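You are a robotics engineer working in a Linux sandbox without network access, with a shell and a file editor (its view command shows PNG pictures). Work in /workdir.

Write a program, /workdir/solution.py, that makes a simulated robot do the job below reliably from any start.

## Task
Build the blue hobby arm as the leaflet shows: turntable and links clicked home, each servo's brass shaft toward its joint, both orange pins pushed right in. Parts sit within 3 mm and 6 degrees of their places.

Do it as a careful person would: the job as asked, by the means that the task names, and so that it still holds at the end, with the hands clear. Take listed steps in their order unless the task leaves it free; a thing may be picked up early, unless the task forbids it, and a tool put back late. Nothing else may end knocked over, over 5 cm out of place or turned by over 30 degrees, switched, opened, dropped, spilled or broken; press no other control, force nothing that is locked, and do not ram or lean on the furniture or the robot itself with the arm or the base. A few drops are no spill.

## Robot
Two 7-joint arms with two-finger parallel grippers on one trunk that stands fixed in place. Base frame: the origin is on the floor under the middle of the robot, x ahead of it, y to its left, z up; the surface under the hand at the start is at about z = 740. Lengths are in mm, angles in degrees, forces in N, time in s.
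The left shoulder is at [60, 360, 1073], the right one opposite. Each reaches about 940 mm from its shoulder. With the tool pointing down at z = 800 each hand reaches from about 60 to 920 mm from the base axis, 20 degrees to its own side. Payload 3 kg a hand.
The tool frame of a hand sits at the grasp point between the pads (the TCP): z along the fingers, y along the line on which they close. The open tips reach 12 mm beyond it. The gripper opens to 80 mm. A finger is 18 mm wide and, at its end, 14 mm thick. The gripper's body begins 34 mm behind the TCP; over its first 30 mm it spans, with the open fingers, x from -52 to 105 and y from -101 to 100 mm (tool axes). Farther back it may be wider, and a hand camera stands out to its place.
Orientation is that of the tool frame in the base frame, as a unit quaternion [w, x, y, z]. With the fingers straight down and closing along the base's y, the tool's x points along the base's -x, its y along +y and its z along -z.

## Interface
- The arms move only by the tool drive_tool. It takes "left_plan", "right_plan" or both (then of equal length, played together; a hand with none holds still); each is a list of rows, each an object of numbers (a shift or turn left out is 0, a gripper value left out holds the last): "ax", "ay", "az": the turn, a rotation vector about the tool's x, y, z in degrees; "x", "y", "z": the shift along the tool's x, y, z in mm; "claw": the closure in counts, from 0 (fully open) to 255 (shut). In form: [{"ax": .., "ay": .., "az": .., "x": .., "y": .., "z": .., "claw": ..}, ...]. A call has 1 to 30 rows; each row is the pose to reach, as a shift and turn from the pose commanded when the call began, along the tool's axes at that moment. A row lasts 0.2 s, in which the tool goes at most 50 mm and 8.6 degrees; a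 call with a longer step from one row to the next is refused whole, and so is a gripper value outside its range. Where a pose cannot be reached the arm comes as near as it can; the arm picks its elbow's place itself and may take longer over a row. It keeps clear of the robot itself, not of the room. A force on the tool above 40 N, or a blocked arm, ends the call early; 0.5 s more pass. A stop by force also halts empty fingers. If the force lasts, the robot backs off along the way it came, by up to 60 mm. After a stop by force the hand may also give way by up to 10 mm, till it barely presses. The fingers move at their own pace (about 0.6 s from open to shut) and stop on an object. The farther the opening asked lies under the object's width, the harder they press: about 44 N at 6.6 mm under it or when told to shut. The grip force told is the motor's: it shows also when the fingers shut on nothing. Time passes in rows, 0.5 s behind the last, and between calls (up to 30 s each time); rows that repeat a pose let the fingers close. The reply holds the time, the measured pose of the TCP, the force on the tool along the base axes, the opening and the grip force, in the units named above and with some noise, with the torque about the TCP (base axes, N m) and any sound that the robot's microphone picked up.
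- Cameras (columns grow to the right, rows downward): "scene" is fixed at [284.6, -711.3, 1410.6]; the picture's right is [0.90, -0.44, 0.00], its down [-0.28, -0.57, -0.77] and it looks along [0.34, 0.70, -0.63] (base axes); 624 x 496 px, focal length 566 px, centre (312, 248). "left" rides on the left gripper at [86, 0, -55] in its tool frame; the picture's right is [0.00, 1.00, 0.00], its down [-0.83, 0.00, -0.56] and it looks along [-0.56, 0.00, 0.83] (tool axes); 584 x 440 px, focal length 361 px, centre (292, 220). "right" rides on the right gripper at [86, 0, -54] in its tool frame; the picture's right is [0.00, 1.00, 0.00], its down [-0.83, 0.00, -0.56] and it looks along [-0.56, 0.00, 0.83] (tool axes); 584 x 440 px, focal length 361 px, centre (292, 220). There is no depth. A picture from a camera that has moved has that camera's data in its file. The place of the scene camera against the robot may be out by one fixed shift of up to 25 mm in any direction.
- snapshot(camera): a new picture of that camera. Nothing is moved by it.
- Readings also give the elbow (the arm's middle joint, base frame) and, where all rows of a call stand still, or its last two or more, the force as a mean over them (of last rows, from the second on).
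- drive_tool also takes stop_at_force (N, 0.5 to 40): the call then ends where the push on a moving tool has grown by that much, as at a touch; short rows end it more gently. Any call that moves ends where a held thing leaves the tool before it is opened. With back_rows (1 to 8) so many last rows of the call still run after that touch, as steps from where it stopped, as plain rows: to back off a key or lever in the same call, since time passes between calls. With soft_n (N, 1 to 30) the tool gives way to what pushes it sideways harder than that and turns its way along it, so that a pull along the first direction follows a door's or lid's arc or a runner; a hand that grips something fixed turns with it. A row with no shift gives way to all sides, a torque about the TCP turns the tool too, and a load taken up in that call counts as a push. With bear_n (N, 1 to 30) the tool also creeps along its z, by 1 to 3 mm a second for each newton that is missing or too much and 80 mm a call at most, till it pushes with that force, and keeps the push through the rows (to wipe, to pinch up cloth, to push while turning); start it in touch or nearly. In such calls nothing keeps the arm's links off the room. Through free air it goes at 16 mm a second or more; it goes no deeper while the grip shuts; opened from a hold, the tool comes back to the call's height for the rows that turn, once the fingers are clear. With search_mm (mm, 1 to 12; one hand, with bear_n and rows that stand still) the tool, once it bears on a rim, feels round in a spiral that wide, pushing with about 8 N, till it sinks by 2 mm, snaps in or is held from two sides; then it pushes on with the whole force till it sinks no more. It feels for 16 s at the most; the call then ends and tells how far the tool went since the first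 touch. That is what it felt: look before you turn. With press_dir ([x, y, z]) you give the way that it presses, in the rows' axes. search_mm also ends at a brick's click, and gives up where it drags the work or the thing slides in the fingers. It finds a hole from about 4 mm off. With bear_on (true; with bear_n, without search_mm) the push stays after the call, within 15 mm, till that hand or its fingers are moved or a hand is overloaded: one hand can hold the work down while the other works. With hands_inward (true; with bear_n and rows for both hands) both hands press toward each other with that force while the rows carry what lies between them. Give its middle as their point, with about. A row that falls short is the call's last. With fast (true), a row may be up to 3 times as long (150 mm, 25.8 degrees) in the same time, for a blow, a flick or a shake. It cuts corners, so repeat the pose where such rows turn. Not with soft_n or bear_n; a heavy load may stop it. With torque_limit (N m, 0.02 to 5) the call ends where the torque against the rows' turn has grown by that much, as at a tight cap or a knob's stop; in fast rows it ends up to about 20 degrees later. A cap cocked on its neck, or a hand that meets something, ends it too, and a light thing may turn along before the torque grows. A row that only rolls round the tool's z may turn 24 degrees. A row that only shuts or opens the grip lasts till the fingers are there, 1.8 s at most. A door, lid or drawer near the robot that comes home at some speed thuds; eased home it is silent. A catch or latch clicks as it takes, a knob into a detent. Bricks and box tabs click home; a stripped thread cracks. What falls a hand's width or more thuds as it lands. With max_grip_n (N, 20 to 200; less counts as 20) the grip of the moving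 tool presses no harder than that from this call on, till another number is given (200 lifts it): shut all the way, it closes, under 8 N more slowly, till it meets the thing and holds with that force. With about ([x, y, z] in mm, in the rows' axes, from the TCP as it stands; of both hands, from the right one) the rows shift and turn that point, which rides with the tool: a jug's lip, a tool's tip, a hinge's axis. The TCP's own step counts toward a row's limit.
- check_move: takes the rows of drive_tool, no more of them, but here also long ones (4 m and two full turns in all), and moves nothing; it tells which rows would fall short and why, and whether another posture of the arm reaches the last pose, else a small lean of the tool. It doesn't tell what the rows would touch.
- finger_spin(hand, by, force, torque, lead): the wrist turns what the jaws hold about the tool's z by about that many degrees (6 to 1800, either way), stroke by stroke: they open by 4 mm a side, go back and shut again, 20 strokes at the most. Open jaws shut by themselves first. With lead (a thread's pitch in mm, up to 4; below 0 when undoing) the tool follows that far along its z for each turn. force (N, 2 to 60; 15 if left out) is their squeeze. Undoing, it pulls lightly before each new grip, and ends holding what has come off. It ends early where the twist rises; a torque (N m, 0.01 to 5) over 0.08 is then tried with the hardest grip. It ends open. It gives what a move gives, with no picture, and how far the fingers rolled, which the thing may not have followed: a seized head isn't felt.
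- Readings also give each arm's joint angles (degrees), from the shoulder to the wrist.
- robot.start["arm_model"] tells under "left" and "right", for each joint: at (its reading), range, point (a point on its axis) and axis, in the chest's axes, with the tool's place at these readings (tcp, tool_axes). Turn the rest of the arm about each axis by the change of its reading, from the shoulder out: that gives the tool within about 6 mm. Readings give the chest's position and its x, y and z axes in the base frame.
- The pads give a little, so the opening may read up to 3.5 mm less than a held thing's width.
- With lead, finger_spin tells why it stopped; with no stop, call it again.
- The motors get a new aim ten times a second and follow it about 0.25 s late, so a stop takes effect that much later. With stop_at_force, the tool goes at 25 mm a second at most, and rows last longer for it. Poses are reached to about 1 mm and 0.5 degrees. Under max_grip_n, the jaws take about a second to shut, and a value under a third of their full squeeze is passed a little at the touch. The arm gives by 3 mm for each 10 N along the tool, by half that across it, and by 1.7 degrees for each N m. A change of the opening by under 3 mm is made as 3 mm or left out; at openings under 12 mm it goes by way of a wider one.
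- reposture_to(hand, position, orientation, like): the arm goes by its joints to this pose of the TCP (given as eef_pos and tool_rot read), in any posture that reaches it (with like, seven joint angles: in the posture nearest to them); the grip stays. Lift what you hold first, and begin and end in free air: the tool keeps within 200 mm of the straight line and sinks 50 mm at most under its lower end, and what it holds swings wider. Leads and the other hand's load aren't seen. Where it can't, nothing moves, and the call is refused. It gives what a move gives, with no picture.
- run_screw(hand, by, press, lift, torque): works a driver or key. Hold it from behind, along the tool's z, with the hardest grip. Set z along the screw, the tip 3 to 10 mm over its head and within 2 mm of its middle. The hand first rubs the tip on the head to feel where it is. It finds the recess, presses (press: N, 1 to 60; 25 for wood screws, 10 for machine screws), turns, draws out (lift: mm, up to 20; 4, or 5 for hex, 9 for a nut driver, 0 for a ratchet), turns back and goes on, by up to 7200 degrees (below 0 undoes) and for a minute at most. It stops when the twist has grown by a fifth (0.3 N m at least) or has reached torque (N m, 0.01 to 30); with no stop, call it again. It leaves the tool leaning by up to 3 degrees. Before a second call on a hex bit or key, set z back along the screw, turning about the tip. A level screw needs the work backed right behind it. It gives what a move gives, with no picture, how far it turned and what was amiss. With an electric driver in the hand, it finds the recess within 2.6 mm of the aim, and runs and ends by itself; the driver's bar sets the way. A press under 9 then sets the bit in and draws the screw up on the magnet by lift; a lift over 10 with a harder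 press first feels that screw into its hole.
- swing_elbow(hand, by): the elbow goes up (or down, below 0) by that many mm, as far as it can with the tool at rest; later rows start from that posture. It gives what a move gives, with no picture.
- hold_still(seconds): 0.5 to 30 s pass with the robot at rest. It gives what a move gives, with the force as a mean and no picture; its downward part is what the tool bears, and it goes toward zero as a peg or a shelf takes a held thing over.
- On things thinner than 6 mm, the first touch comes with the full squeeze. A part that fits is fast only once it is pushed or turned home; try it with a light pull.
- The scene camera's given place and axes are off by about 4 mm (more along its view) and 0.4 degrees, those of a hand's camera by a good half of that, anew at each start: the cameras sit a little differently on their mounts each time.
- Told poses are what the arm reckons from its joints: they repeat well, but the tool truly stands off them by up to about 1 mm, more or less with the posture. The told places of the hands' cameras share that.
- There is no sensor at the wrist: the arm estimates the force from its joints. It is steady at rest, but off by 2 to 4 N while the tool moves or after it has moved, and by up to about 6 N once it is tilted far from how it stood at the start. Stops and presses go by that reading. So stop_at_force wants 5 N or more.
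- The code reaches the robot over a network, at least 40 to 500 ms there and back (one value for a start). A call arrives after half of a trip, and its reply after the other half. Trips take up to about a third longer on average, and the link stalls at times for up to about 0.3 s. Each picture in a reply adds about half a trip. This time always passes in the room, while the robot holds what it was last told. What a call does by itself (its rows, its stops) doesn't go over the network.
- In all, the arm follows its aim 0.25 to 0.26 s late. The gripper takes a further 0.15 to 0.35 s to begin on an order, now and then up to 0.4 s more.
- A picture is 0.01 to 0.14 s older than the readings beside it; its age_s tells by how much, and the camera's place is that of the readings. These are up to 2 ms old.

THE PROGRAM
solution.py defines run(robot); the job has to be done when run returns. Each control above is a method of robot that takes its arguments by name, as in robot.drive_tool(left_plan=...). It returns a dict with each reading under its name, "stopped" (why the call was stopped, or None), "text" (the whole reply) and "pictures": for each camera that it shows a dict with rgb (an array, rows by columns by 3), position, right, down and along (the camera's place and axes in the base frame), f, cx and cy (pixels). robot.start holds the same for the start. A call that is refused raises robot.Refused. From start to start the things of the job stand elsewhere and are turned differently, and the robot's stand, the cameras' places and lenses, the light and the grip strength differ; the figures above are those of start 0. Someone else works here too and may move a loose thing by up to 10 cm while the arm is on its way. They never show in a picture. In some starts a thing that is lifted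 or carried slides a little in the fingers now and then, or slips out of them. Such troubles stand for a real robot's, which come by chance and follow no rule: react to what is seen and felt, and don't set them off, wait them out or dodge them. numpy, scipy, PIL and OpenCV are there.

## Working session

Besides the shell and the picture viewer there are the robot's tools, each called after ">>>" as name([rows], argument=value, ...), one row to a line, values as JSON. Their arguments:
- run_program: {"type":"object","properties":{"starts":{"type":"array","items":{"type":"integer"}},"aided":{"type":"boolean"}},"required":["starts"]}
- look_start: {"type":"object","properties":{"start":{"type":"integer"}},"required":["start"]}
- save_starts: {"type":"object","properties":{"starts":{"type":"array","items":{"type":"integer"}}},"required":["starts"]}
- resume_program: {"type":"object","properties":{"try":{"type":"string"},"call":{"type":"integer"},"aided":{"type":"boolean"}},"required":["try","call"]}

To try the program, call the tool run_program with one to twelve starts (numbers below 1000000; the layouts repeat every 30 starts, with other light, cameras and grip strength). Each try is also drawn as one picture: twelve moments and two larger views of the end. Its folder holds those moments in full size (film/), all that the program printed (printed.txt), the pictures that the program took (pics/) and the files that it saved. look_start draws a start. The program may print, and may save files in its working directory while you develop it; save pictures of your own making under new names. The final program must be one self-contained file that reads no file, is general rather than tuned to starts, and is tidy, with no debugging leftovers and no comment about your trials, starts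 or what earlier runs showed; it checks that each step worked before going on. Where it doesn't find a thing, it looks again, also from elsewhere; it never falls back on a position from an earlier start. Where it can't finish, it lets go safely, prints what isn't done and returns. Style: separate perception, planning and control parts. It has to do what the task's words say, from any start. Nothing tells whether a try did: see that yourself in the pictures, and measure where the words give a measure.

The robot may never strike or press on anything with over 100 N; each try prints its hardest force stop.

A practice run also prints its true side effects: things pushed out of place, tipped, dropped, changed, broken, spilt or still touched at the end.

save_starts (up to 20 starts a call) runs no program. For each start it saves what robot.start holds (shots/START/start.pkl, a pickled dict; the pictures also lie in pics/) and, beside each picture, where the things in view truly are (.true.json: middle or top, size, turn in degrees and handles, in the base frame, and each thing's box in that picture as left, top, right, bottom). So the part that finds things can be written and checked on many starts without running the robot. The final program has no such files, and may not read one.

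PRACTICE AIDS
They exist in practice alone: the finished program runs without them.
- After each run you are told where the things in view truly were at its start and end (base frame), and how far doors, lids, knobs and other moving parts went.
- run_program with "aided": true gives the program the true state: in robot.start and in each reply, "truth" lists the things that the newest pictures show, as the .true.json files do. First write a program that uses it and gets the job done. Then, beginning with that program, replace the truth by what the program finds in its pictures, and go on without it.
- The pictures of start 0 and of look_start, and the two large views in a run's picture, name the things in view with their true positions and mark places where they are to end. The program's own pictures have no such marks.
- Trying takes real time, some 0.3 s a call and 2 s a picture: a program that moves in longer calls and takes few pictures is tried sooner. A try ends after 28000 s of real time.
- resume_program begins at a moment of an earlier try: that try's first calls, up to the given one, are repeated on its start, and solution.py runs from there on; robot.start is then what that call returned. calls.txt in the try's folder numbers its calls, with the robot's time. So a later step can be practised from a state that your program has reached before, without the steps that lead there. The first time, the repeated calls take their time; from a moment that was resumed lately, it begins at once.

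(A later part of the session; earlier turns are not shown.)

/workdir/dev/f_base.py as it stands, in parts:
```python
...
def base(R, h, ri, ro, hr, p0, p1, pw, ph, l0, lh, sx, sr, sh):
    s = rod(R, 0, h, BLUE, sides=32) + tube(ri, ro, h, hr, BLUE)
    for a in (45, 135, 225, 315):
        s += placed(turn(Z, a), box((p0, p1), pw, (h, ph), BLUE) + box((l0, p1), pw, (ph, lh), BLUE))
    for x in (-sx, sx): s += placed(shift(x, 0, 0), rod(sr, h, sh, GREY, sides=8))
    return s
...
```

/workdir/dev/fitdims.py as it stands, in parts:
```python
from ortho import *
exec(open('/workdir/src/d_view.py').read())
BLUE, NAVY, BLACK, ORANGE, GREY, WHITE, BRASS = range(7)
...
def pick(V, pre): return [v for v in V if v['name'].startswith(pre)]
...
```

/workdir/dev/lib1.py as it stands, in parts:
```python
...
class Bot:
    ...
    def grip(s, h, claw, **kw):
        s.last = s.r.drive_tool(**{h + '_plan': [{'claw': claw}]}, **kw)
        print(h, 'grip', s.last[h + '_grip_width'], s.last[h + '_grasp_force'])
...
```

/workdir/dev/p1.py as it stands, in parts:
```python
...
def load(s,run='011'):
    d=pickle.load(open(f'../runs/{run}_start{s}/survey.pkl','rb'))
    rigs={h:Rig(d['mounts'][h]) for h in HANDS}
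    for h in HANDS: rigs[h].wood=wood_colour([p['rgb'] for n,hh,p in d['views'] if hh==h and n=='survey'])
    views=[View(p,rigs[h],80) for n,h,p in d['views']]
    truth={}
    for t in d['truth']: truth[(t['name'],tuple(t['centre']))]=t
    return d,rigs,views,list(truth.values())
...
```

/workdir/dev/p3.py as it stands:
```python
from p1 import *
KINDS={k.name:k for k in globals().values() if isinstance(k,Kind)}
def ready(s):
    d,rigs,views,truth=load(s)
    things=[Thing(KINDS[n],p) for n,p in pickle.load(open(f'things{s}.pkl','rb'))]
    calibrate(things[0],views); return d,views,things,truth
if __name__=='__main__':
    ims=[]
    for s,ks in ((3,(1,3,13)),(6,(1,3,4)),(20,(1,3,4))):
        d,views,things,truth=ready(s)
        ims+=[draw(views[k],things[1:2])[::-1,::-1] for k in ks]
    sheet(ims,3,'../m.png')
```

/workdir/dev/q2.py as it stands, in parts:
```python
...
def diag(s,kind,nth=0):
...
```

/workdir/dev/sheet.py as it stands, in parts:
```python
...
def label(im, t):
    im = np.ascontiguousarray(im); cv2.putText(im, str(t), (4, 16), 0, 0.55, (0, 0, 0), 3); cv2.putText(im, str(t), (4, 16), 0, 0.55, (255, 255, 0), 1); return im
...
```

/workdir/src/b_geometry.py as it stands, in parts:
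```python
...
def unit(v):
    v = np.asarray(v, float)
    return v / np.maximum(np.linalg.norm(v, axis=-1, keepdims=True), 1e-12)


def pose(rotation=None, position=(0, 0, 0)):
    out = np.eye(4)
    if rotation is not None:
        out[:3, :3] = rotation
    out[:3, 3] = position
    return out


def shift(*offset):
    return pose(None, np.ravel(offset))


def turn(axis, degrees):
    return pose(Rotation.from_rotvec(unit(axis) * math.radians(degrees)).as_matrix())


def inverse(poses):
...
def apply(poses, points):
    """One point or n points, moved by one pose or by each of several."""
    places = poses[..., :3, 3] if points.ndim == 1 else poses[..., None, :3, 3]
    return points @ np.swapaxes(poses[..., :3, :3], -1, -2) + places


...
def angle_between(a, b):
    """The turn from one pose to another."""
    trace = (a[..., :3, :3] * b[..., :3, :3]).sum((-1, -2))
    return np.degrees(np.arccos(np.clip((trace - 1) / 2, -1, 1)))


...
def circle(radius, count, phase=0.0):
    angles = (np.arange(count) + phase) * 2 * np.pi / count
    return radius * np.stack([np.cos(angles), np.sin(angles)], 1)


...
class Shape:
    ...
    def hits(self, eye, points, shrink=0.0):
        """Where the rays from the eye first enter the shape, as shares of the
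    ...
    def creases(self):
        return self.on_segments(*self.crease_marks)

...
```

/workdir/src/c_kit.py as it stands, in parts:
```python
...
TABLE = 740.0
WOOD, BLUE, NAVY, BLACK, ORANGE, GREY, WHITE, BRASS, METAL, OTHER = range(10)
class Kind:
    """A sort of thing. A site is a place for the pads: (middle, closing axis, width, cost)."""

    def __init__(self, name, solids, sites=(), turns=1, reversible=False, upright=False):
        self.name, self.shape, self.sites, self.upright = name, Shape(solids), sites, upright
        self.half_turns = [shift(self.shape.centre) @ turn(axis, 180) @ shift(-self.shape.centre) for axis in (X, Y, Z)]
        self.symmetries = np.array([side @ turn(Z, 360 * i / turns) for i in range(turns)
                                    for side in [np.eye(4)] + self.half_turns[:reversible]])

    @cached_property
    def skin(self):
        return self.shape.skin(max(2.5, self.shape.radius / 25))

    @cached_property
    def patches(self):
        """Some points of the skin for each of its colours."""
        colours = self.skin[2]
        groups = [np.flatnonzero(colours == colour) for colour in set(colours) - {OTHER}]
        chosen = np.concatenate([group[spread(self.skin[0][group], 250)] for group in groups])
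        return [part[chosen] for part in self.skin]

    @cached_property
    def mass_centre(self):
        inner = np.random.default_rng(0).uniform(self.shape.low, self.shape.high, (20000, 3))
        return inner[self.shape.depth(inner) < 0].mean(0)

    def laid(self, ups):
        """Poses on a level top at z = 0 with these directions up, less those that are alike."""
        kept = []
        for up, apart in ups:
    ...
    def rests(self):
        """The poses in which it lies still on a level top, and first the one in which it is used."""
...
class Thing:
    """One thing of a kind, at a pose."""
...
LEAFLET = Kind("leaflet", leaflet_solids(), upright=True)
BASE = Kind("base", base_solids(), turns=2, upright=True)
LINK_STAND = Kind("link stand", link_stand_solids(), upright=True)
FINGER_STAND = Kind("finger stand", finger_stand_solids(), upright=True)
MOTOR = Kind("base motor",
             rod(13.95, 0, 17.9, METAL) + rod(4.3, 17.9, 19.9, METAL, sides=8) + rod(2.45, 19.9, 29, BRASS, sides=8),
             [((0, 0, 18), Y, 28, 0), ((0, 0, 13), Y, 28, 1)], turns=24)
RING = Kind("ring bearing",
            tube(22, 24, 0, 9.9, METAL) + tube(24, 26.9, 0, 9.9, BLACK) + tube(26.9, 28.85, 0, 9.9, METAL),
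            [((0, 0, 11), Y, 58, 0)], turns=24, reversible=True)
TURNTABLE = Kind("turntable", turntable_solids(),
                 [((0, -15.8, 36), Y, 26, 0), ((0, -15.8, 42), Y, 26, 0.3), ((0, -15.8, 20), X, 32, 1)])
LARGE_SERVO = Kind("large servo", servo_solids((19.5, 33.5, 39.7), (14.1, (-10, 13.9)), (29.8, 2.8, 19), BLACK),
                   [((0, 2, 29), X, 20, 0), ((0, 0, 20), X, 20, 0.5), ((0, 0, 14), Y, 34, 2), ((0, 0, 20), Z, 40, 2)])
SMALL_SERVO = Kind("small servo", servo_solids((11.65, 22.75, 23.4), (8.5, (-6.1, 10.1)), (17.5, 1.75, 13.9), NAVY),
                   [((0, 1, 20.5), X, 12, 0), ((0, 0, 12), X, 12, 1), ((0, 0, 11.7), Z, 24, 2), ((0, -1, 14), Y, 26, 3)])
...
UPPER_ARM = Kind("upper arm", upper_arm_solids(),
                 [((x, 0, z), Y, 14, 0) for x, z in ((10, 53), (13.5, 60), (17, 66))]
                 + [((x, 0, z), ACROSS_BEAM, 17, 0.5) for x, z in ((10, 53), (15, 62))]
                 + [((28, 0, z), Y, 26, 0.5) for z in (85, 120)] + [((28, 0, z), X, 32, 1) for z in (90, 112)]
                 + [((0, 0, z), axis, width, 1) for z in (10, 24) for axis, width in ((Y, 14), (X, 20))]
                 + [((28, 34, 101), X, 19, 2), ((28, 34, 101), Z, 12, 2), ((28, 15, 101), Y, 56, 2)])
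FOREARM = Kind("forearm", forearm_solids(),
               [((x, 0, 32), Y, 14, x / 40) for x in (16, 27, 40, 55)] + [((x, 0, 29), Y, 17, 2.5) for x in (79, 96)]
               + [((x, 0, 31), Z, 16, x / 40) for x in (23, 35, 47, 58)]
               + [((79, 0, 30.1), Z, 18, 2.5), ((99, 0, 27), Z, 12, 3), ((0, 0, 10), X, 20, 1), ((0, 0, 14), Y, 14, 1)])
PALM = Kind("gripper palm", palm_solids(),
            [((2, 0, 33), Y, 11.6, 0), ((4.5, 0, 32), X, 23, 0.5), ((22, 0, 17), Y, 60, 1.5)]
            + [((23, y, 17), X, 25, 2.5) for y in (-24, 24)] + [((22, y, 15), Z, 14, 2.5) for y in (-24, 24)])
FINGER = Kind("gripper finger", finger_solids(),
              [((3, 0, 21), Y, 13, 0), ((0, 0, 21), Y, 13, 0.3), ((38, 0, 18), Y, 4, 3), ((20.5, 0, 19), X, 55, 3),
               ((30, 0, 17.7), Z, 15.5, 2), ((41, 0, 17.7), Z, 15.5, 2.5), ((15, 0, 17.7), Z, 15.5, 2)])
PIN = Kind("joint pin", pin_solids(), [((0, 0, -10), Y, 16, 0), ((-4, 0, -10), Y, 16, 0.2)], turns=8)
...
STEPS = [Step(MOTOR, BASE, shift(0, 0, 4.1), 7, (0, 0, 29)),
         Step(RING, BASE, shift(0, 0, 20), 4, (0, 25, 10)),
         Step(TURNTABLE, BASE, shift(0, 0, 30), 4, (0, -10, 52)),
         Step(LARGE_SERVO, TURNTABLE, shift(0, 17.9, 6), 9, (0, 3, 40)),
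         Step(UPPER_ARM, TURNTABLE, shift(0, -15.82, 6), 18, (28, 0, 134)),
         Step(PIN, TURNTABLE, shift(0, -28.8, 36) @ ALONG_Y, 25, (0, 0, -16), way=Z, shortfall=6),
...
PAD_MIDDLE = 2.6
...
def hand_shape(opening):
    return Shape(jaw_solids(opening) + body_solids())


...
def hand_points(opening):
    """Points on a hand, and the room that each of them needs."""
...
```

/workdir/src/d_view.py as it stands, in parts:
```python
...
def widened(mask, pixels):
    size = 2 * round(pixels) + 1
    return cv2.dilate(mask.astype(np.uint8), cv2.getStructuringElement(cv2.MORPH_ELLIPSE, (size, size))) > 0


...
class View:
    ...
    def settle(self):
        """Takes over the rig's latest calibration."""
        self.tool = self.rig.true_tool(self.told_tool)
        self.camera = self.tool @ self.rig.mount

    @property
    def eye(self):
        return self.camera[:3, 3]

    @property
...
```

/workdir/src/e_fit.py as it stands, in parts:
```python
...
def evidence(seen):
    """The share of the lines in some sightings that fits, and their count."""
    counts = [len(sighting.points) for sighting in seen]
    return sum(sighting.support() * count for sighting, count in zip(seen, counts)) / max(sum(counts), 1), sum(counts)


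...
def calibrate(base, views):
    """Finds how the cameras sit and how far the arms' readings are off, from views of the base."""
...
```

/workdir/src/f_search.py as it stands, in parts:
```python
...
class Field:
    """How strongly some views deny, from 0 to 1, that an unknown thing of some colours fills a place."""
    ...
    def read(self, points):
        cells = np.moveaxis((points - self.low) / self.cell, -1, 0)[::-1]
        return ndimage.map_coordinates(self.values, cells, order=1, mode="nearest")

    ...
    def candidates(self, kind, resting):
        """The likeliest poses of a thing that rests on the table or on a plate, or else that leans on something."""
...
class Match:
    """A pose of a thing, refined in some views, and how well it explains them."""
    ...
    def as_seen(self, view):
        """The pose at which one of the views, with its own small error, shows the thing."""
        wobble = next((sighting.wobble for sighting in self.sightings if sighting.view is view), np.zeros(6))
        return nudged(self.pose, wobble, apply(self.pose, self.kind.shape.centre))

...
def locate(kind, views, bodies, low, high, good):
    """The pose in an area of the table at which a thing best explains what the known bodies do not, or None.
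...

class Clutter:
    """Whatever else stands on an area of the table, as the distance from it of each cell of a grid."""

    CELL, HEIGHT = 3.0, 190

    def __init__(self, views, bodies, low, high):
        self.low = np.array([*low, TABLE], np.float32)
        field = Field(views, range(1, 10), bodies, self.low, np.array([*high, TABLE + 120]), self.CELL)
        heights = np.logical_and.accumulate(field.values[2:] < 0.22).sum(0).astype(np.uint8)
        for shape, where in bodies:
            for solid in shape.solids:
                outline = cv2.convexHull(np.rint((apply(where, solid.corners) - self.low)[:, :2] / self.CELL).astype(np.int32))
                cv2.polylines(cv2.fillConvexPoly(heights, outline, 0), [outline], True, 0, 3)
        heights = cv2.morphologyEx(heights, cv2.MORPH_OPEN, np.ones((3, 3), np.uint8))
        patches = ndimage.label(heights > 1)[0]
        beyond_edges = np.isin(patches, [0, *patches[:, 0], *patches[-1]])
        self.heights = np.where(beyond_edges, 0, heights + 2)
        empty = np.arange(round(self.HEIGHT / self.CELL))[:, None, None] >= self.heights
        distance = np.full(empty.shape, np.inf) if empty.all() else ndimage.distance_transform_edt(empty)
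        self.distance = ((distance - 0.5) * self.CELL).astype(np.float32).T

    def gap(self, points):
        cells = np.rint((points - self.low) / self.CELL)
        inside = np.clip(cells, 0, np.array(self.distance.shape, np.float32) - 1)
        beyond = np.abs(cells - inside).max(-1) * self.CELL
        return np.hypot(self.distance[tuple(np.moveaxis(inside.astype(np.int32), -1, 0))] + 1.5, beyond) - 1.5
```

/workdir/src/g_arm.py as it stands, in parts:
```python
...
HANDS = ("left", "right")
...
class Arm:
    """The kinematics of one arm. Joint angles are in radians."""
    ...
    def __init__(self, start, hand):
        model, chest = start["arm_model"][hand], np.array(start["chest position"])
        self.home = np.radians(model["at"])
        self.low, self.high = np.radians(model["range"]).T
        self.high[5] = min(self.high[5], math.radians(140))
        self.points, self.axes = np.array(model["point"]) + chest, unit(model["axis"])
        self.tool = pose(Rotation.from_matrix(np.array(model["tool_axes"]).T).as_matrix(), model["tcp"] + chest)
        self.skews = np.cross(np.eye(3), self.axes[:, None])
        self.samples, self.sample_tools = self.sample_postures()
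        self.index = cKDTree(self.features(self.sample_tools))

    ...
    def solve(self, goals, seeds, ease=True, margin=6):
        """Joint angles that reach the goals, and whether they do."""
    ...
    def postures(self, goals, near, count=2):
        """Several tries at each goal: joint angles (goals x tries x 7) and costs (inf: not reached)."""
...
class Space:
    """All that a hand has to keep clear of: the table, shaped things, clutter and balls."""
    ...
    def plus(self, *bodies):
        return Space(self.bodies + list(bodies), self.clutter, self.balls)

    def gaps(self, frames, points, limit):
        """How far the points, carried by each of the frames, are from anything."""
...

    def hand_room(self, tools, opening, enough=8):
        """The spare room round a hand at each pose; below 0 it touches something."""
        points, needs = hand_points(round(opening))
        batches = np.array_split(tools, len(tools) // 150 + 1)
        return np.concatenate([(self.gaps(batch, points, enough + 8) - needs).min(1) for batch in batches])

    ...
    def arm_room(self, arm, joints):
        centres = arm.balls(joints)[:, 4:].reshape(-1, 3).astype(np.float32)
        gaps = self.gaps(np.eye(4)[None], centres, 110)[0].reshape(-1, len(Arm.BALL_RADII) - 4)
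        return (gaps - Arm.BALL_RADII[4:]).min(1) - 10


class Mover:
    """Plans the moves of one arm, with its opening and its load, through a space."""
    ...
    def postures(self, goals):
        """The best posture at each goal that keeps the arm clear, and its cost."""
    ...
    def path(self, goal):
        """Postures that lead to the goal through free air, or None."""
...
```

```bash
cd /workdir; python3 - <<'E'
p='src/d_view.py'; s=open(p).read()
s=s.replace('''        self.camera = self.tool @ self.rig.mount

''','''        self.camera = self.tool @ self.rig.mount

    def correct(self, change):
        self.tool, self.camera = change @ self.tool, change @ self.camera

''')
open(p,'w').write(s)
p='src/c_kit.py'; s=open(p).read()
s=s.replace('''    @cached_property
    def leanings(self):''','''    @cached_property
    def firm_rests(self):
        """The rests from which it does not tip easily."""
        firm = []
        for rest in self.rests:
            corners, centre = apply(rest, self.shape.corners), apply(rest, self.mass_centre)
            feet = corners[corners[:, 2] < 0.4, None, :2] + circle(0.1, 4)
            edges = ConvexHull(feet.reshape(-1, 2)).equations
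            firm.append(-(edges[:, :2] @ centre[:2] + edges[:, 2]).max() > 0.2 * centre[2])
        return self.rests[firm]

    @cached_property
    def leanings(self):''')
open(p,'w').write(s)
p='src/f_search.py'; s=open(p).read()
old=s[s.index('class Clutter:'):s.index('    def gap(self, points):\n        cells')]
new='''class Clutter:
    """Whatever else stands on an area of the table, as the distance from it of each cell of a grid."""

    CELL, HEIGHT = 3.0, 190

    def __init__(self, views, bodies, low, high):
        self.low = np.array([*low, TABLE], np.float32)
        field = Field(views, range(1, 10), bodies, self.low, np.array([*high, TABLE + 120]), self.CELL)
        known = np.zeros(field.values.shape[1:], np.uint8)
        for corners in (apply(where, solid.corners) for shape, where in bodies for solid in shape.solids):
            cv2.fillConvexPoly(known, cv2.convexHull(np.rint((corners - self.low)[:, :2] / self.CELL).astype(np.int32)), 1)
        heights = np.logical_and.accumulate(field.values[2:] < 0.22).sum(0) * ~widened(known, 2)
        heights = cv2.morphologyEx(heights.astype(np.uint8), cv2.MORPH_OPEN, np.ones((3, 3), np.uint8))
        patches = ndimage.label(heights > 1)[0]
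        beyond_edges = np.isin(patches, [0, *patches[:, 0], *patches[-1]])
        self.heights = np.where(beyond_edges, 0, heights + 2)
        empty = np.arange(round(self.HEIGHT / self.CELL))[:, None, None] >= self.heights
        distance = np.full(empty.shape, np.inf) if empty.all() else ndimage.distance_transform_edt(empty)
        self.distance = ((distance - 0.5) * self.CELL).astype(np.float32).T
        bare = ndimage.binary_closing((field.values[0] > 0.5) | widened(known, 6), iterations=3)
        self.bare = ndimage.distance_transform_edt(bare) * self.CELL

    def bare_spots(self, spacing):
        """Places on the table, and how far the bare table reaches round each."""
        stride = round(spacing / self.CELL)
        rows, columns = np.mgrid[:len(self.bare):stride, :self.bare.shape[1]:stride].reshape(2, -1)
        return self.low + self.CELL * np.column_stack([columns, rows, 0 * rows]), self.bare[rows, columns]

'''
s=s.replace(old,new)
open(p,'w').write(s)
E
cat > src/ff_scene.py <<'E'


def spreads(millimetres, degrees):
    return np.array([millimetres] * 3 + [math.radians(degrees)] * 3)


ARM_WOBBLE, NO_WOBBLE = spreads(0.8, 0.25), spreads(0.08, 0.04)


def find_base(views):
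    """The base, with its screws across the robot's line of sight, or None."""
    field = Field(views, [BLUE], [], (300, -500, TABLE), np.array([1000, 400, TABLE + 30]), 2.5)
    guesses = [shift(guess[:3, 3]) @ turn(Z, -90) for guess in field.candidates(BASE, True)]
    matches = [Match(BASE, guess, views, [], reach=5, wobble=spreads(2, 0.4)) for guess in guesses]
    best = max(matches, key=lambda match: match.merit, default=None)
    return Thing(BASE, best.pose) if best and best.is_sound else None


def misplacement(step, seat, where):
    """How far a part stands out of its seat, how far it is off to the side, and by what angle it is turned."""
    kind = step.kind
    local = inverse(seat) @ where @ kind.symmetries
    local = local[angle_between(local, np.eye(4)).argmin()]
    offset = apply(local, kind.shape.centre) - kind.shape.centre
    angle = angle_between(local, np.eye(4)) if len(kind.symmetries) == 1 else np.degrees(np.arccos(min(local[2, 2], 1)))
    return -offset @ step.way, np.linalg.norm(np.cross(offset, step.way)), angle


class Scene:
    """What is known of the table: the things on it, which of them are built in, and the clutter."""

    EXPECTED = (LEAFLET, LEAFLET, TURNTABLE, LINK_STAND, FINGER_STAND, UPPER_ARM, FOREARM, PALM, FINGER, FINGER,
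                LARGE_SERVO, SMALL_SERVO, RING, MOTOR, PIN, PIN)

    def __init__(self, base, views):
        self.base, self.things, self.built, self.clutter = base, [base], [base], None
        self.good = 0.78 * evidence(calibrate(base, views))[0]

    def bodies(self, *without):
        return [thing.body for thing in self.things if thing not in without]

    def loose(self, kind=None):
        return [thing for thing in self.things
                if thing not in self.built and thing.kind.sites and kind in (None, thing.kind)]

    def parent(self, step):
        return next(thing for thing in self.built if thing.kind is step.parent)

    def seat(self, step):
        return self.parent(step).pose @ step.seat

    def missing(self):
        kinds = list(self.EXPECTED)
        for thing in self.things[1:]:
            kinds.remove(thing.kind)
        return kinds

    def search(self, kind, views, area=None):
        """Adds a thing of the kind that the views show in the area, if there is one, and returns it."""
        middle = self.base.centre[:2]
        whole = middle + (((100, -950), (420, 350)) if kind is LEAFLET else ((-400, -480), (300, 290)))
        low, high = whole if area is None else np.clip(area, *whole)
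        match = locate(kind, views, self.bodies(), low, high, self.good)
        if match:
            self.things.append(Thing(kind, match.pose))
        return match and self.things[-1]

    def map_clutter(self, views):
        middle = self.base.centre[:2]
        self.clutter = Clutter(views, self.bodies(), middle - (420, 720), middle + (320, 300))

    def review(self, thing, views):
        """Corrects the pose of a loose thing, which may also be the other way round, from close
        views. Returns the match, or None if they do not show it there."""
        kind, bodies = thing.kind, self.bodies(thing)
        twins = kind.half_turns if kind in (LARGE_SERVO, SMALL_SERVO) else []
        guesses = [thing.pose @ twin for twin in [np.eye(4), *twins]]
        best = max((Match(kind, guess, views, bodies, slack=spreads(3, 6), wobble=ARM_WOBBLE) for guess in guesses),
                   key=lambda match: match.merit)
        if not best.is_sound:
            return None
        thing.pose = best.pose
        return best

    def anchor(self, parent, views, bodies):
        """Corrects the views' cameras by where they show a built part."""
        slack = spreads(0.02, 0.02) if parent is self.base else spreads(0.6, 0.7)
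        match = Match(parent.kind, parent.pose, views, self.bodies(parent) + bodies, slack=slack, wobble=ARM_WOBBLE)
        parent.pose = match.pose
        for view in views:
            view.correct(match.pose @ inverse(match.as_seen(view)))
        return match

    def in_jaws(self, load, views, wobble):
        """Corrects where the load sits in the hand of the first view, also if it has slid. Returns the match."""
        kind, tool = load.kind, views[0].tool
        axes, lever = tool[:3, :3], apply(tool, load.centre) - tool[:3, 3]
        rates = np.block([[axes, np.cross(axes.T, lever).T], [np.zeros((3, 3)), axes]])
        slack = rates @ np.diag([2, 0.5, 2, *np.radians([1, 4, 1])]) ** 2 @ rates.T
        slides = [np.eye(4)] + [shift(x, 0, z) @ turn(Y, angle) for angle in (0, -10, 10, -22, 22)
                                for x, z in [(0, 0), *circle(6, 6)]][1:]
        best = None
        for slide in slides:
            match = Match(kind, tool @ slide @ load.pose, views, self.bodies(), slack=slack, wobble=wobble)
            best = match if best is None or match.merit > best.merit else best
            if best.support > self.good or not best.lines:
                break
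        if best.is_sound:
            load.pose = inverse(tool) @ best.as_seen(views[0])
        return best
E
cat > src/h_plan.py <<'E'


class Grip:
    """A way to hold a thing: the tool's pose in the thing's frame, the width between the pads, and a cost."""

    def __init__(self, tool, width, cost=0.0):
        self.tool, self.width, self.cost = tool, width, cost

    def opening(self, spare):
        return round(min(max(self.width + spare, 13), 80))


@lru_cache(None)
def grips_of(kind):
    grips, symmetric = [], len(kind.symmetries) > 1
    for middle, axis, width, cost in kind.sites:
        points, needs = hand_points(round(width + 4))
        along = unit(np.cross(axis, Y) if axis[2] else -Z)
        for closing in (axis,) if symmetric else (axis, -axis):
            level = pose(np.array([np.cross(closing, along), closing, along]).T, middle)
            for short, extra in ((0, 0), (4, 0.6), (7, 2)):
                tools = np.array([level @ turn(Y, angle) @ shift(0, 0, -PAD_MIDDLE - short)
                                  for angle in range(0, 360, 15 if symmetric else 10)])
                clear = (kind.shape.gap(apply(tools, points), 10) - needs).min(1) > 0
                grips += [Grip(tool, width, cost + extra) for tool in tools[clear]]
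    return grips


def slid(tools, offsets):
    out = np.broadcast_to(tools, np.broadcast_shapes(tools.shape, np.shape(offsets)[:-1] + (4, 4))).copy()
    out[..., :3, 3] += offsets
    return out


def track(tool, way, length):
    """Poses along a straight way, closer together at its start."""
    return slid(tool, np.array([0, 0.1, 0.24, 0.42, 0.68, 1])[:, None] * length * way)


def crowding(room):
    """The cost of having little spare room."""
    return np.where(room < 0, np.inf, 1.2 * np.exp(-np.maximum(room, 0) / 2.5))


def follows(arm, space, joints, goals):
    """Whether an arm can go from a posture to some nearby poses without a change of posture."""
    found, reached = arm.solve(np.array(goals), joints, ease=False, margin=4)
    return reached.all() and np.abs(found - joints).max() < 0.6 and space.arm_room(arm, found).min() > 0


class Access:
    """How a hand gets at a thing at some place: with which grip and posture, along which
    way (lift) the thing leaves the place, and along which (retreat) the empty hand does."""

    RETREAT = 55.0

    def __init__(self, arm, space, thing, grip, lift, joints, cost):
        self.arm, self.space, self.thing, self.grip, self.lift = arm, space, thing, grip, lift
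        self.joints, self.cost, self.tool = joints, cost, thing.pose @ grip.tool
        self.opening = self.retreat = None

    @cached_property
    def extra(self):
        """What a close check adds to the cost; it also settles the opening and the retreat."""
        loaded = track(self.tool, self.lift, 1)
        cost = crowding(self.space.hand_room(loaded, self.grip.width).min() + 0.5) / 2
        with_thing, least = self.space.plus(self.thing.body), np.inf
        for spare, dearer in ((14, 0), (7, 0.5)) if np.isfinite(cost) else ():
            for way in (-self.tool[:3, 2], unit(self.lift)):
                empty = track(self.tool, way, self.RETREAT)
                own = dearer + crowding(with_thing.hand_room(empty, self.grip.opening(spare)).min())
                if own < least - 0.05 and follows(self.arm, self.space, self.joints, [empty[-1], loaded[-1]]):
                    least, self.opening, self.retreat = own, self.grip.opening(spare), way * self.RETREAT
        return float(cost + least)


class Combination:
    """Several choices, of which each is made at its best."""

    def __init__(self, cost, *choices):
        self.choices, self.cost = choices, cost + sum(min(option.cost for option in choice) for choice in choices)
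        self.own_cost, self.chosen = cost, []

    @cached_property
    def extra(self):
        for choice in self.choices:
            self.chosen.append(best_of(choice, 12))
            if not self.chosen[-1]:
                return np.inf
        return self.own_cost + sum(option.cost + option.extra for option in self.chosen) - self.cost


def best_of(options, limit=120):
    """The cheapest of some options, with no more close checks than needed; None if all fail."""
    best, least = None, np.inf
    for option in sorted(options, key=lambda option: option.cost)[:limit]:
        if option.cost + 0.3 < least and option.cost + option.extra < least:
            best, least = option, option.cost + option.extra
    return best


def by_grip(accesses):
    groups = {}
    for access in accesses:
        groups.setdefault((access.arm, access.grip), []).append(access)
    return groups


def pairings(picks, placings):
    """The combinations of a pick and a placing by one hand with one grip."""
    picks, placings = by_grip(picks), by_grip(placings)
    return [Combination(key[1].cost, picks[key], placings[key]) for key in picks if key in placings]


def look_pose(mount, eye, heading, dip):
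    """The tool's pose at which its camera is at the eye and looks so."""
    camera = shift(eye) @ turn(Z, heading) @ turn(Y, 90 + dip) @ turn(Z, 90)
    return camera @ inverse(mount)


class Planner:
    """Chooses grips, places and viewpoints for two arms."""

    def __init__(self, arms):
        self.arms = arms

    def accesses(self, space, kind, places, grips, lift, hands):
        """The accesses to a thing at any of some places that pass a first check."""
        if not grips:
            return []
        tools = (places[:, None] @ np.array([grip.tool for grip in grips])).reshape(-1, 4, 4)
        openings = np.tile([grip.opening(7) for grip in grips], len(places))
        left = np.flatnonzero((tools[:, 2, 2] < 0.3) & (apply(tools, hand_shape(20).corners)[..., 2].min(1) > TABLE))
        room = np.full(len(tools), -1.0)
        for opening in set(openings[left]):
            own = left[openings[left] == opening]
            room[own] = space.hand_room(tools[own], opening)
        left, found = np.flatnonzero(room > 0), []
        for arm in [self.arms[hand] for hand in hands] if len(left) else ():
            joints, costs = Mover(arm, space, arm.home, 80).postures(tools[left])
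            found += [Access(arm, space, Thing(kind, places[i // len(grips)]), grips[i % len(grips)], lift, posture, cost)
                      for i, posture, cost in zip(left, joints, costs + crowding(room[left]) / 2) if np.isfinite(cost)]
        return found

    def picks(self, space, thing, grips=None):
        places = thing.pose @ thing.kind.symmetries
        return self.accesses(space, thing.kind, places, grips or grips_of(thing.kind), 60 * Z, HANDS)

    def fittings(self, space, step, seat, grips, hands=HANDS):
        """The accesses by which a held part can be put into its seat."""
        way = seat[:3, :3] @ step.way
        places = slid(seat @ step.kind.symmetries, -step.shortfall * way)
        found = self.accesses(space, step.kind, places, grips, -way * (step.depth + 20 - step.shortfall), hands)
        for access in found:
            access.cost += 0.6 * (1 - access.tool[:3, 2] @ way)
        return found

    def direct(self, space, step, seat, picks):
        """The best pick and fitting with one grip, or None."""
        grips = list(dict.fromkeys(pick.grip for pick in picks))
        return best_of(pairings(picks, self.fittings(space, step, seat, grips)))

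    def press(self, space, step, part, seat):
        """The arm, the tool's pose and the posture with which shut jaws touch a part's button, or None."""
        way, button = seat[:3, :3] @ step.way, apply(part.pose, step.button)
        frame = pose(Rotation.align_vectors([way], [Z])[0].as_matrix(), button)
        tilts = np.tile(np.arange(-75, 76, 15), 12)
        tools = np.array([frame @ turn(Z, 30 * (i // 11)) @ turn(Y, tilt) @ shift(8.8 * np.sign(tilt), 0, -11.7)
                          for i, tilt in enumerate(tilts)])
        depth = (seat[:3, 3] - part.pose[:3, 3]) @ way
        with_part = space.plus(part.body)
        room = np.min([space.hand_room(slid(tools, (depth + 1) * way), 0)]
                      + [with_part.hand_room(slid(tools, -back * way), 0) for back in (8, 18, 30)], 0)
        left, options = np.flatnonzero(room > 0), []
        for arm in self.arms.values() if len(left) else ():
            joints, costs = Mover(arm, space, arm.home, 0).postures(tools[left])
            options += zip(costs + crowding(room[left]) + np.abs(tilts[left]) / 60, [arm] * len(left), tools[left], joints)
        for cost, arm, tool, joints in sorted(options, key=lambda option: option[0]):
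            if np.isfinite(cost) and follows(arm, space, joints, [slid(tool, -30 * way), slid(tool, (depth + 5) * way)]):
                return arm, tool, joints
        return None

    def lookouts(self, mover, mount, points, distance, unlike=()):
        """Poses and postures from which a hand's camera sees some points well, and not from
        the same side as some other eyes; the best first."""
        middle = points.mean(0)
        aims = [(heading, dip, far) for heading in range(0, 360, 20) for dip in (22, 38, 54, 70) for far in (1, 1.3, 1.8)]
        ways = np.array([(turn(Z, heading) @ turn(Y, dip))[:3, 0] for heading, dip, _ in aims])
        eyes = middle - ways * distance * np.array(aims)[:, 2:]
        tools = np.array([look_pose(mount, eye, heading, dip) for eye, (heading, dip, _) in zip(eyes, aims)])
        costs = crowding(mover.room(tools) - 10) + 1.5 * np.log(np.array(aims)[:, 2])
        for eye in unlike:
            costs += 2.5 * (ways @ unit(middle - eye)) ** 2
        left = np.flatnonzero(np.isfinite(costs))
        if not len(left):
            return []
        joints, strains = mover.postures(tools[left])
        costs[left] += strains
        for i in left[np.isfinite(strains)]:
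            costs[i] += 5 * mover.space.hidden(eyes[i], points).mean()
        return [(tools[left[i]], joints[i]) for i in np.argsort(costs[left]) if np.isfinite(strains[i])]

    def layings(self, space, kind, grips, hands, base):
        """The accesses by which a held part can be laid down on a bare spot, away from the base."""
        spots, bare = space.clutter.bare_spots(18)
        radius = kind.shape.radius
        room = np.minimum(bare, space.gaps(np.eye(4)[None], (spots + 200 * Z).astype(np.float32), 200)[0])
        for shape, where in space.bodies:
            room = np.minimum(room, cKDTree(apply(where, shape.creases[0])[:, :2]).query(spots[:, :2])[0])
        from_base = np.linalg.norm((spots - base.centre)[:, :2], axis=1)
        worth = (np.minimum(room - radius, 70) - np.maximum(190 + radius / 2 - from_base, 0)
                 - 0.15 * np.linalg.norm((spots - (450, 0, 0))[:, :2], axis=1))
        worth[(room < radius + 12) | (spots[:, 0] > base.centre[0])] = -np.inf
        places = []
        while len(places) < 2 and np.isfinite(worth.max()):
            spot = spots[worth.argmax()]
            worth[np.linalg.norm(spots - spot, axis=1) < 80] = -np.inf
            yaws = range(0, 360, 30) if len(kind.firm_rests) > 1 else range(0, 360, 15)
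            places.append([shift(spot + 0.5 * Z) @ turn(Z, yaw) @ shift(*-apply(rest, kind.shape.centre)[:2], 0) @ rest @ same
                           for rest in kind.firm_rests for yaw in yaws for same in kind.symmetries[:8 if kind is PIN else 2]])
        return self.accesses(space, kind, np.vstack(places), grips, 60 * Z, hands) if places else []
E
python3 - <<'E'
p='/workdir/src/g_arm.py'; s=open(p).read()
s=s.replace('''        model, chest = start["arm_model"][hand], np.array(start["chest position"])
''','''        model, chest = start["arm_model"][hand], np.array(start["chest position"])
        self.hand = hand
''')
s=s.replace('''    def hand_room(self, tools, opening, enough=8):''','''    def hidden(self, eye, points):
        """Which of the points the eye cannot see."""
        hidden, ways = np.zeros(len(points), bool), unit(points - eye)
        for shape, where in self.bodies:
            if np.linalg.norm(np.cross(apply(where, shape.centre) - eye, ways), axis=1).min() < shape.radius:
                hidden |= shape.hits(apply(inverse(where), eye), apply(inverse(where), points))[0] < 1
        return hidden

    def hand_room(self, tools, opening, enough=8):''')
open(p,'w').write(s)
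E
cd dev; rm world*.pkl; cat > q1.py <<'E'
from p3 import *
def world(s):
    if os.path.exists(f'world{s}.pkl'):
        T,cl,st,mounts=pickle.load(open(f'world{s}.pkl','rb')); c=Clutter.__new__(Clutter); c.__dict__=cl
        return [Thing(KINDS[n],p) for n,p in T],c,st,mounts
    d,rigs,views,truth=load(s,'010' if s==2 else '011')
    things=[Thing(KINDS[n],p) for n,p in pickle.load(open(f'things{s}.pkl','rb'))]
    for t in things:
        if t.kind in (SMALL_SERVO,LARGE_SERVO) and t.pose[2,2]<0: t.pose=t.pose@t.kind.half_turns[1]
    calibrate(things[0],views); c=things[0].centre[:2]
    if sum(t.kind is LEAFLET for t in things)<2: things.append(Thing(LEAFLET,pose(turn(Z,-90)[:3,:3],(*(c+(200,-675)),740))))
    cl=Clutter(views,[t.body for t in things],c-(420,720),c+(320,300))
    st={k:v for k,v in d['start'].items() if k!='pictures'}
    pickle.dump(([(t.kind.name,t.pose) for t in things],cl.__dict__,st,d['mounts']),open(f'world{s}.pkl','wb'))
    return things,cl,st,d['mounts']
def tilt(T): return round(math.degrees(math.acos(np.clip(-T[2,2],-1,1))))
if __name__=='__main__':
  for s in map(int,sys.argv[1:]):
    things,cl,st,_=world(s); pl=Planner({h:Arm(st,h) for h in HANDS}); built={BASE:things[0]}; done=[]; line=f'{s}:'
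    first={t:t.pose for t in things}
    for step in STEPS:
        t0=time.time(); thing=[t for t in things if t.kind is step.kind and t not in done][0]
        seat=built[step.parent].pose@step.seat
        sp=Space([t.body for t in things if t is not thing],cl)
        picks=pl.picks(sp,thing); D=pl.direct(sp,step,seat,picks)
        if not D: b=best_of(picks); b0=b or best_of(pl.picks(Space([(t.kind.shape,first[t]) for t in things if t is not thing],cl),thing))
        line+=f' {step.kind.name[:2]}{step.kind.name[-2:]} '+(f'{D.cost+D.extra:.1f}{D.chosen[0].arm.hand[0]}{tilt(D.chosen[0].tool)}/{tilt(D.chosen[1].tool)}' if D else 'INDIRECT' if b else 'EARLY' if b0 else 'NONE')+(f' {time.time()-t0:.0f}s' if time.time()-t0>5 else '')
        thing.pose=seat; built[step.kind]=thing; done.append(thing)
    print(line,flush=True)
E
export OMP_NUM_THREADS=1 OPENBLAS_NUM_THREADS=1; (python3 q1.py 0 3 6 9 12 2 > o1.txt 2>&1 & python3 q1.py 15 19 20 25 29 > o2.txt 2>&1; wait); cat o1.txt o2.txt
```

```text
0: baor 1.8l1/0 ring 1.4l0/0 tule 0.6l0/0 lavo 0.7l0/0 uprm INDIRECT join EARLY form INDIRECT join 3.0r15/15 smvo INDIRECT grlm 2.3r25/40 grer 4.8r2/10 grer 4.7r2/10
3: baor 1.7l0/0 ring 1.3l0/0 tule 0.6l10/10 lavo 0.7l10/10 uprm INDIRECT join EARLY form INDIRECT join 2.0l0/0 smvo 1.2l1/0 grlm 1.9r15/30 grer 4.7l2/10 grer 5.0r2/10
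6: baor 1.8r1/0 ring 1.3l0/0 tule 0.7l0/0 lavo 0.5l0/0 uprm NONE join 3.3r30/52 form 1.7r10/10 join 2.0l0/0 smvo 2.4l21/20 grlm 1.8l15/0 grer EARLY grer 6.9r21/40
9: baor 1.8r0/0 ring 1.3l0/0 tule 0.6l0/0 lavo 0.6l1/0 uprm 3.3r14/90 join 3.5r15/47 form INDIRECT join 2.1l0/0 smvo 1.3l0/0 grlm 1.2r5/10 grer 6.8r12/0 grer 6.1r22/10
12: baor 1.8l1/0 ring 1.4l0/0 tule 0.6l0/0 lavo 0.7l0/0 uprm INDIRECT join 3.2r15/47 form INDIRECT join 2.0r0/0 smvo 1.3l1/0 grlm INDIRECT grer 4.6r2/10 grer 8.1r16/10
2: baor 1.8l0/0 ring 1.4l0/0 tule 3.2l10/10 lavo 0.8l0/0 uprm INDIRECT join 3.1r30/52 form NONE join 2.0r0/0 smvo 1.3r1/0 grlm 1.5r5/10 grer 4.7r2/10 grer 4.5r2/10
15: baor 1.7l1/0 ring 1.3l0/0 tule 0.7l20/20 lavo 0.5l0/0 uprm INDIRECT join 3.4r15/47 form INDIRECT join 2.5l15/15 smvo EARLY grlm 1.2l5/10 grer 7.3l10/90 grer 5.3r12/0
19: baor 1.8r1/0 ring 1.5r0/0 tule 0.6l10/10 lavo 0.6l1/0 uprm INDIRECT join 3.2r15/47 form INDIRECT join 4.5r30/30 smvo INDIRECT grlm 1.2r4/10 grer EARLY grer 4.5l2/10
20: baor 1.8r0/0 ring 1.4l0/0 tule 0.6l0/0 lavo 0.7l0/0 uprm NONE join 3.3l15/47 form INDIRECT join 2.0r0/0 smvo EARLY grlm 1.6r20/10 grer 5.4r2/10 grer EARLY
25: baor 1.8l1/0 ring 1.4l0/0 tule 0.6l0/0 lavo 0.9l20/20 uprm 1.5r1/0 join 3.3r15/47 form 1.6r1/0 join 2.4r0/0 smvo 1.6r10/10 grlm 4.9r35/50 grer 6.1r18/30 grer 4.6r2/10
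29: baor 1.8l1/0 ring 1.4l0/0 tule 1.0l20/20 lavo 0.7r10/10 uprm 3.3r44/60 join 3.5r15/47 form INDIRECT join 2.6l15/15 smvo 1.8r10/10 grlm 1.4r5/10 grer 5.8r22/10 grer 4.8l2/10
```

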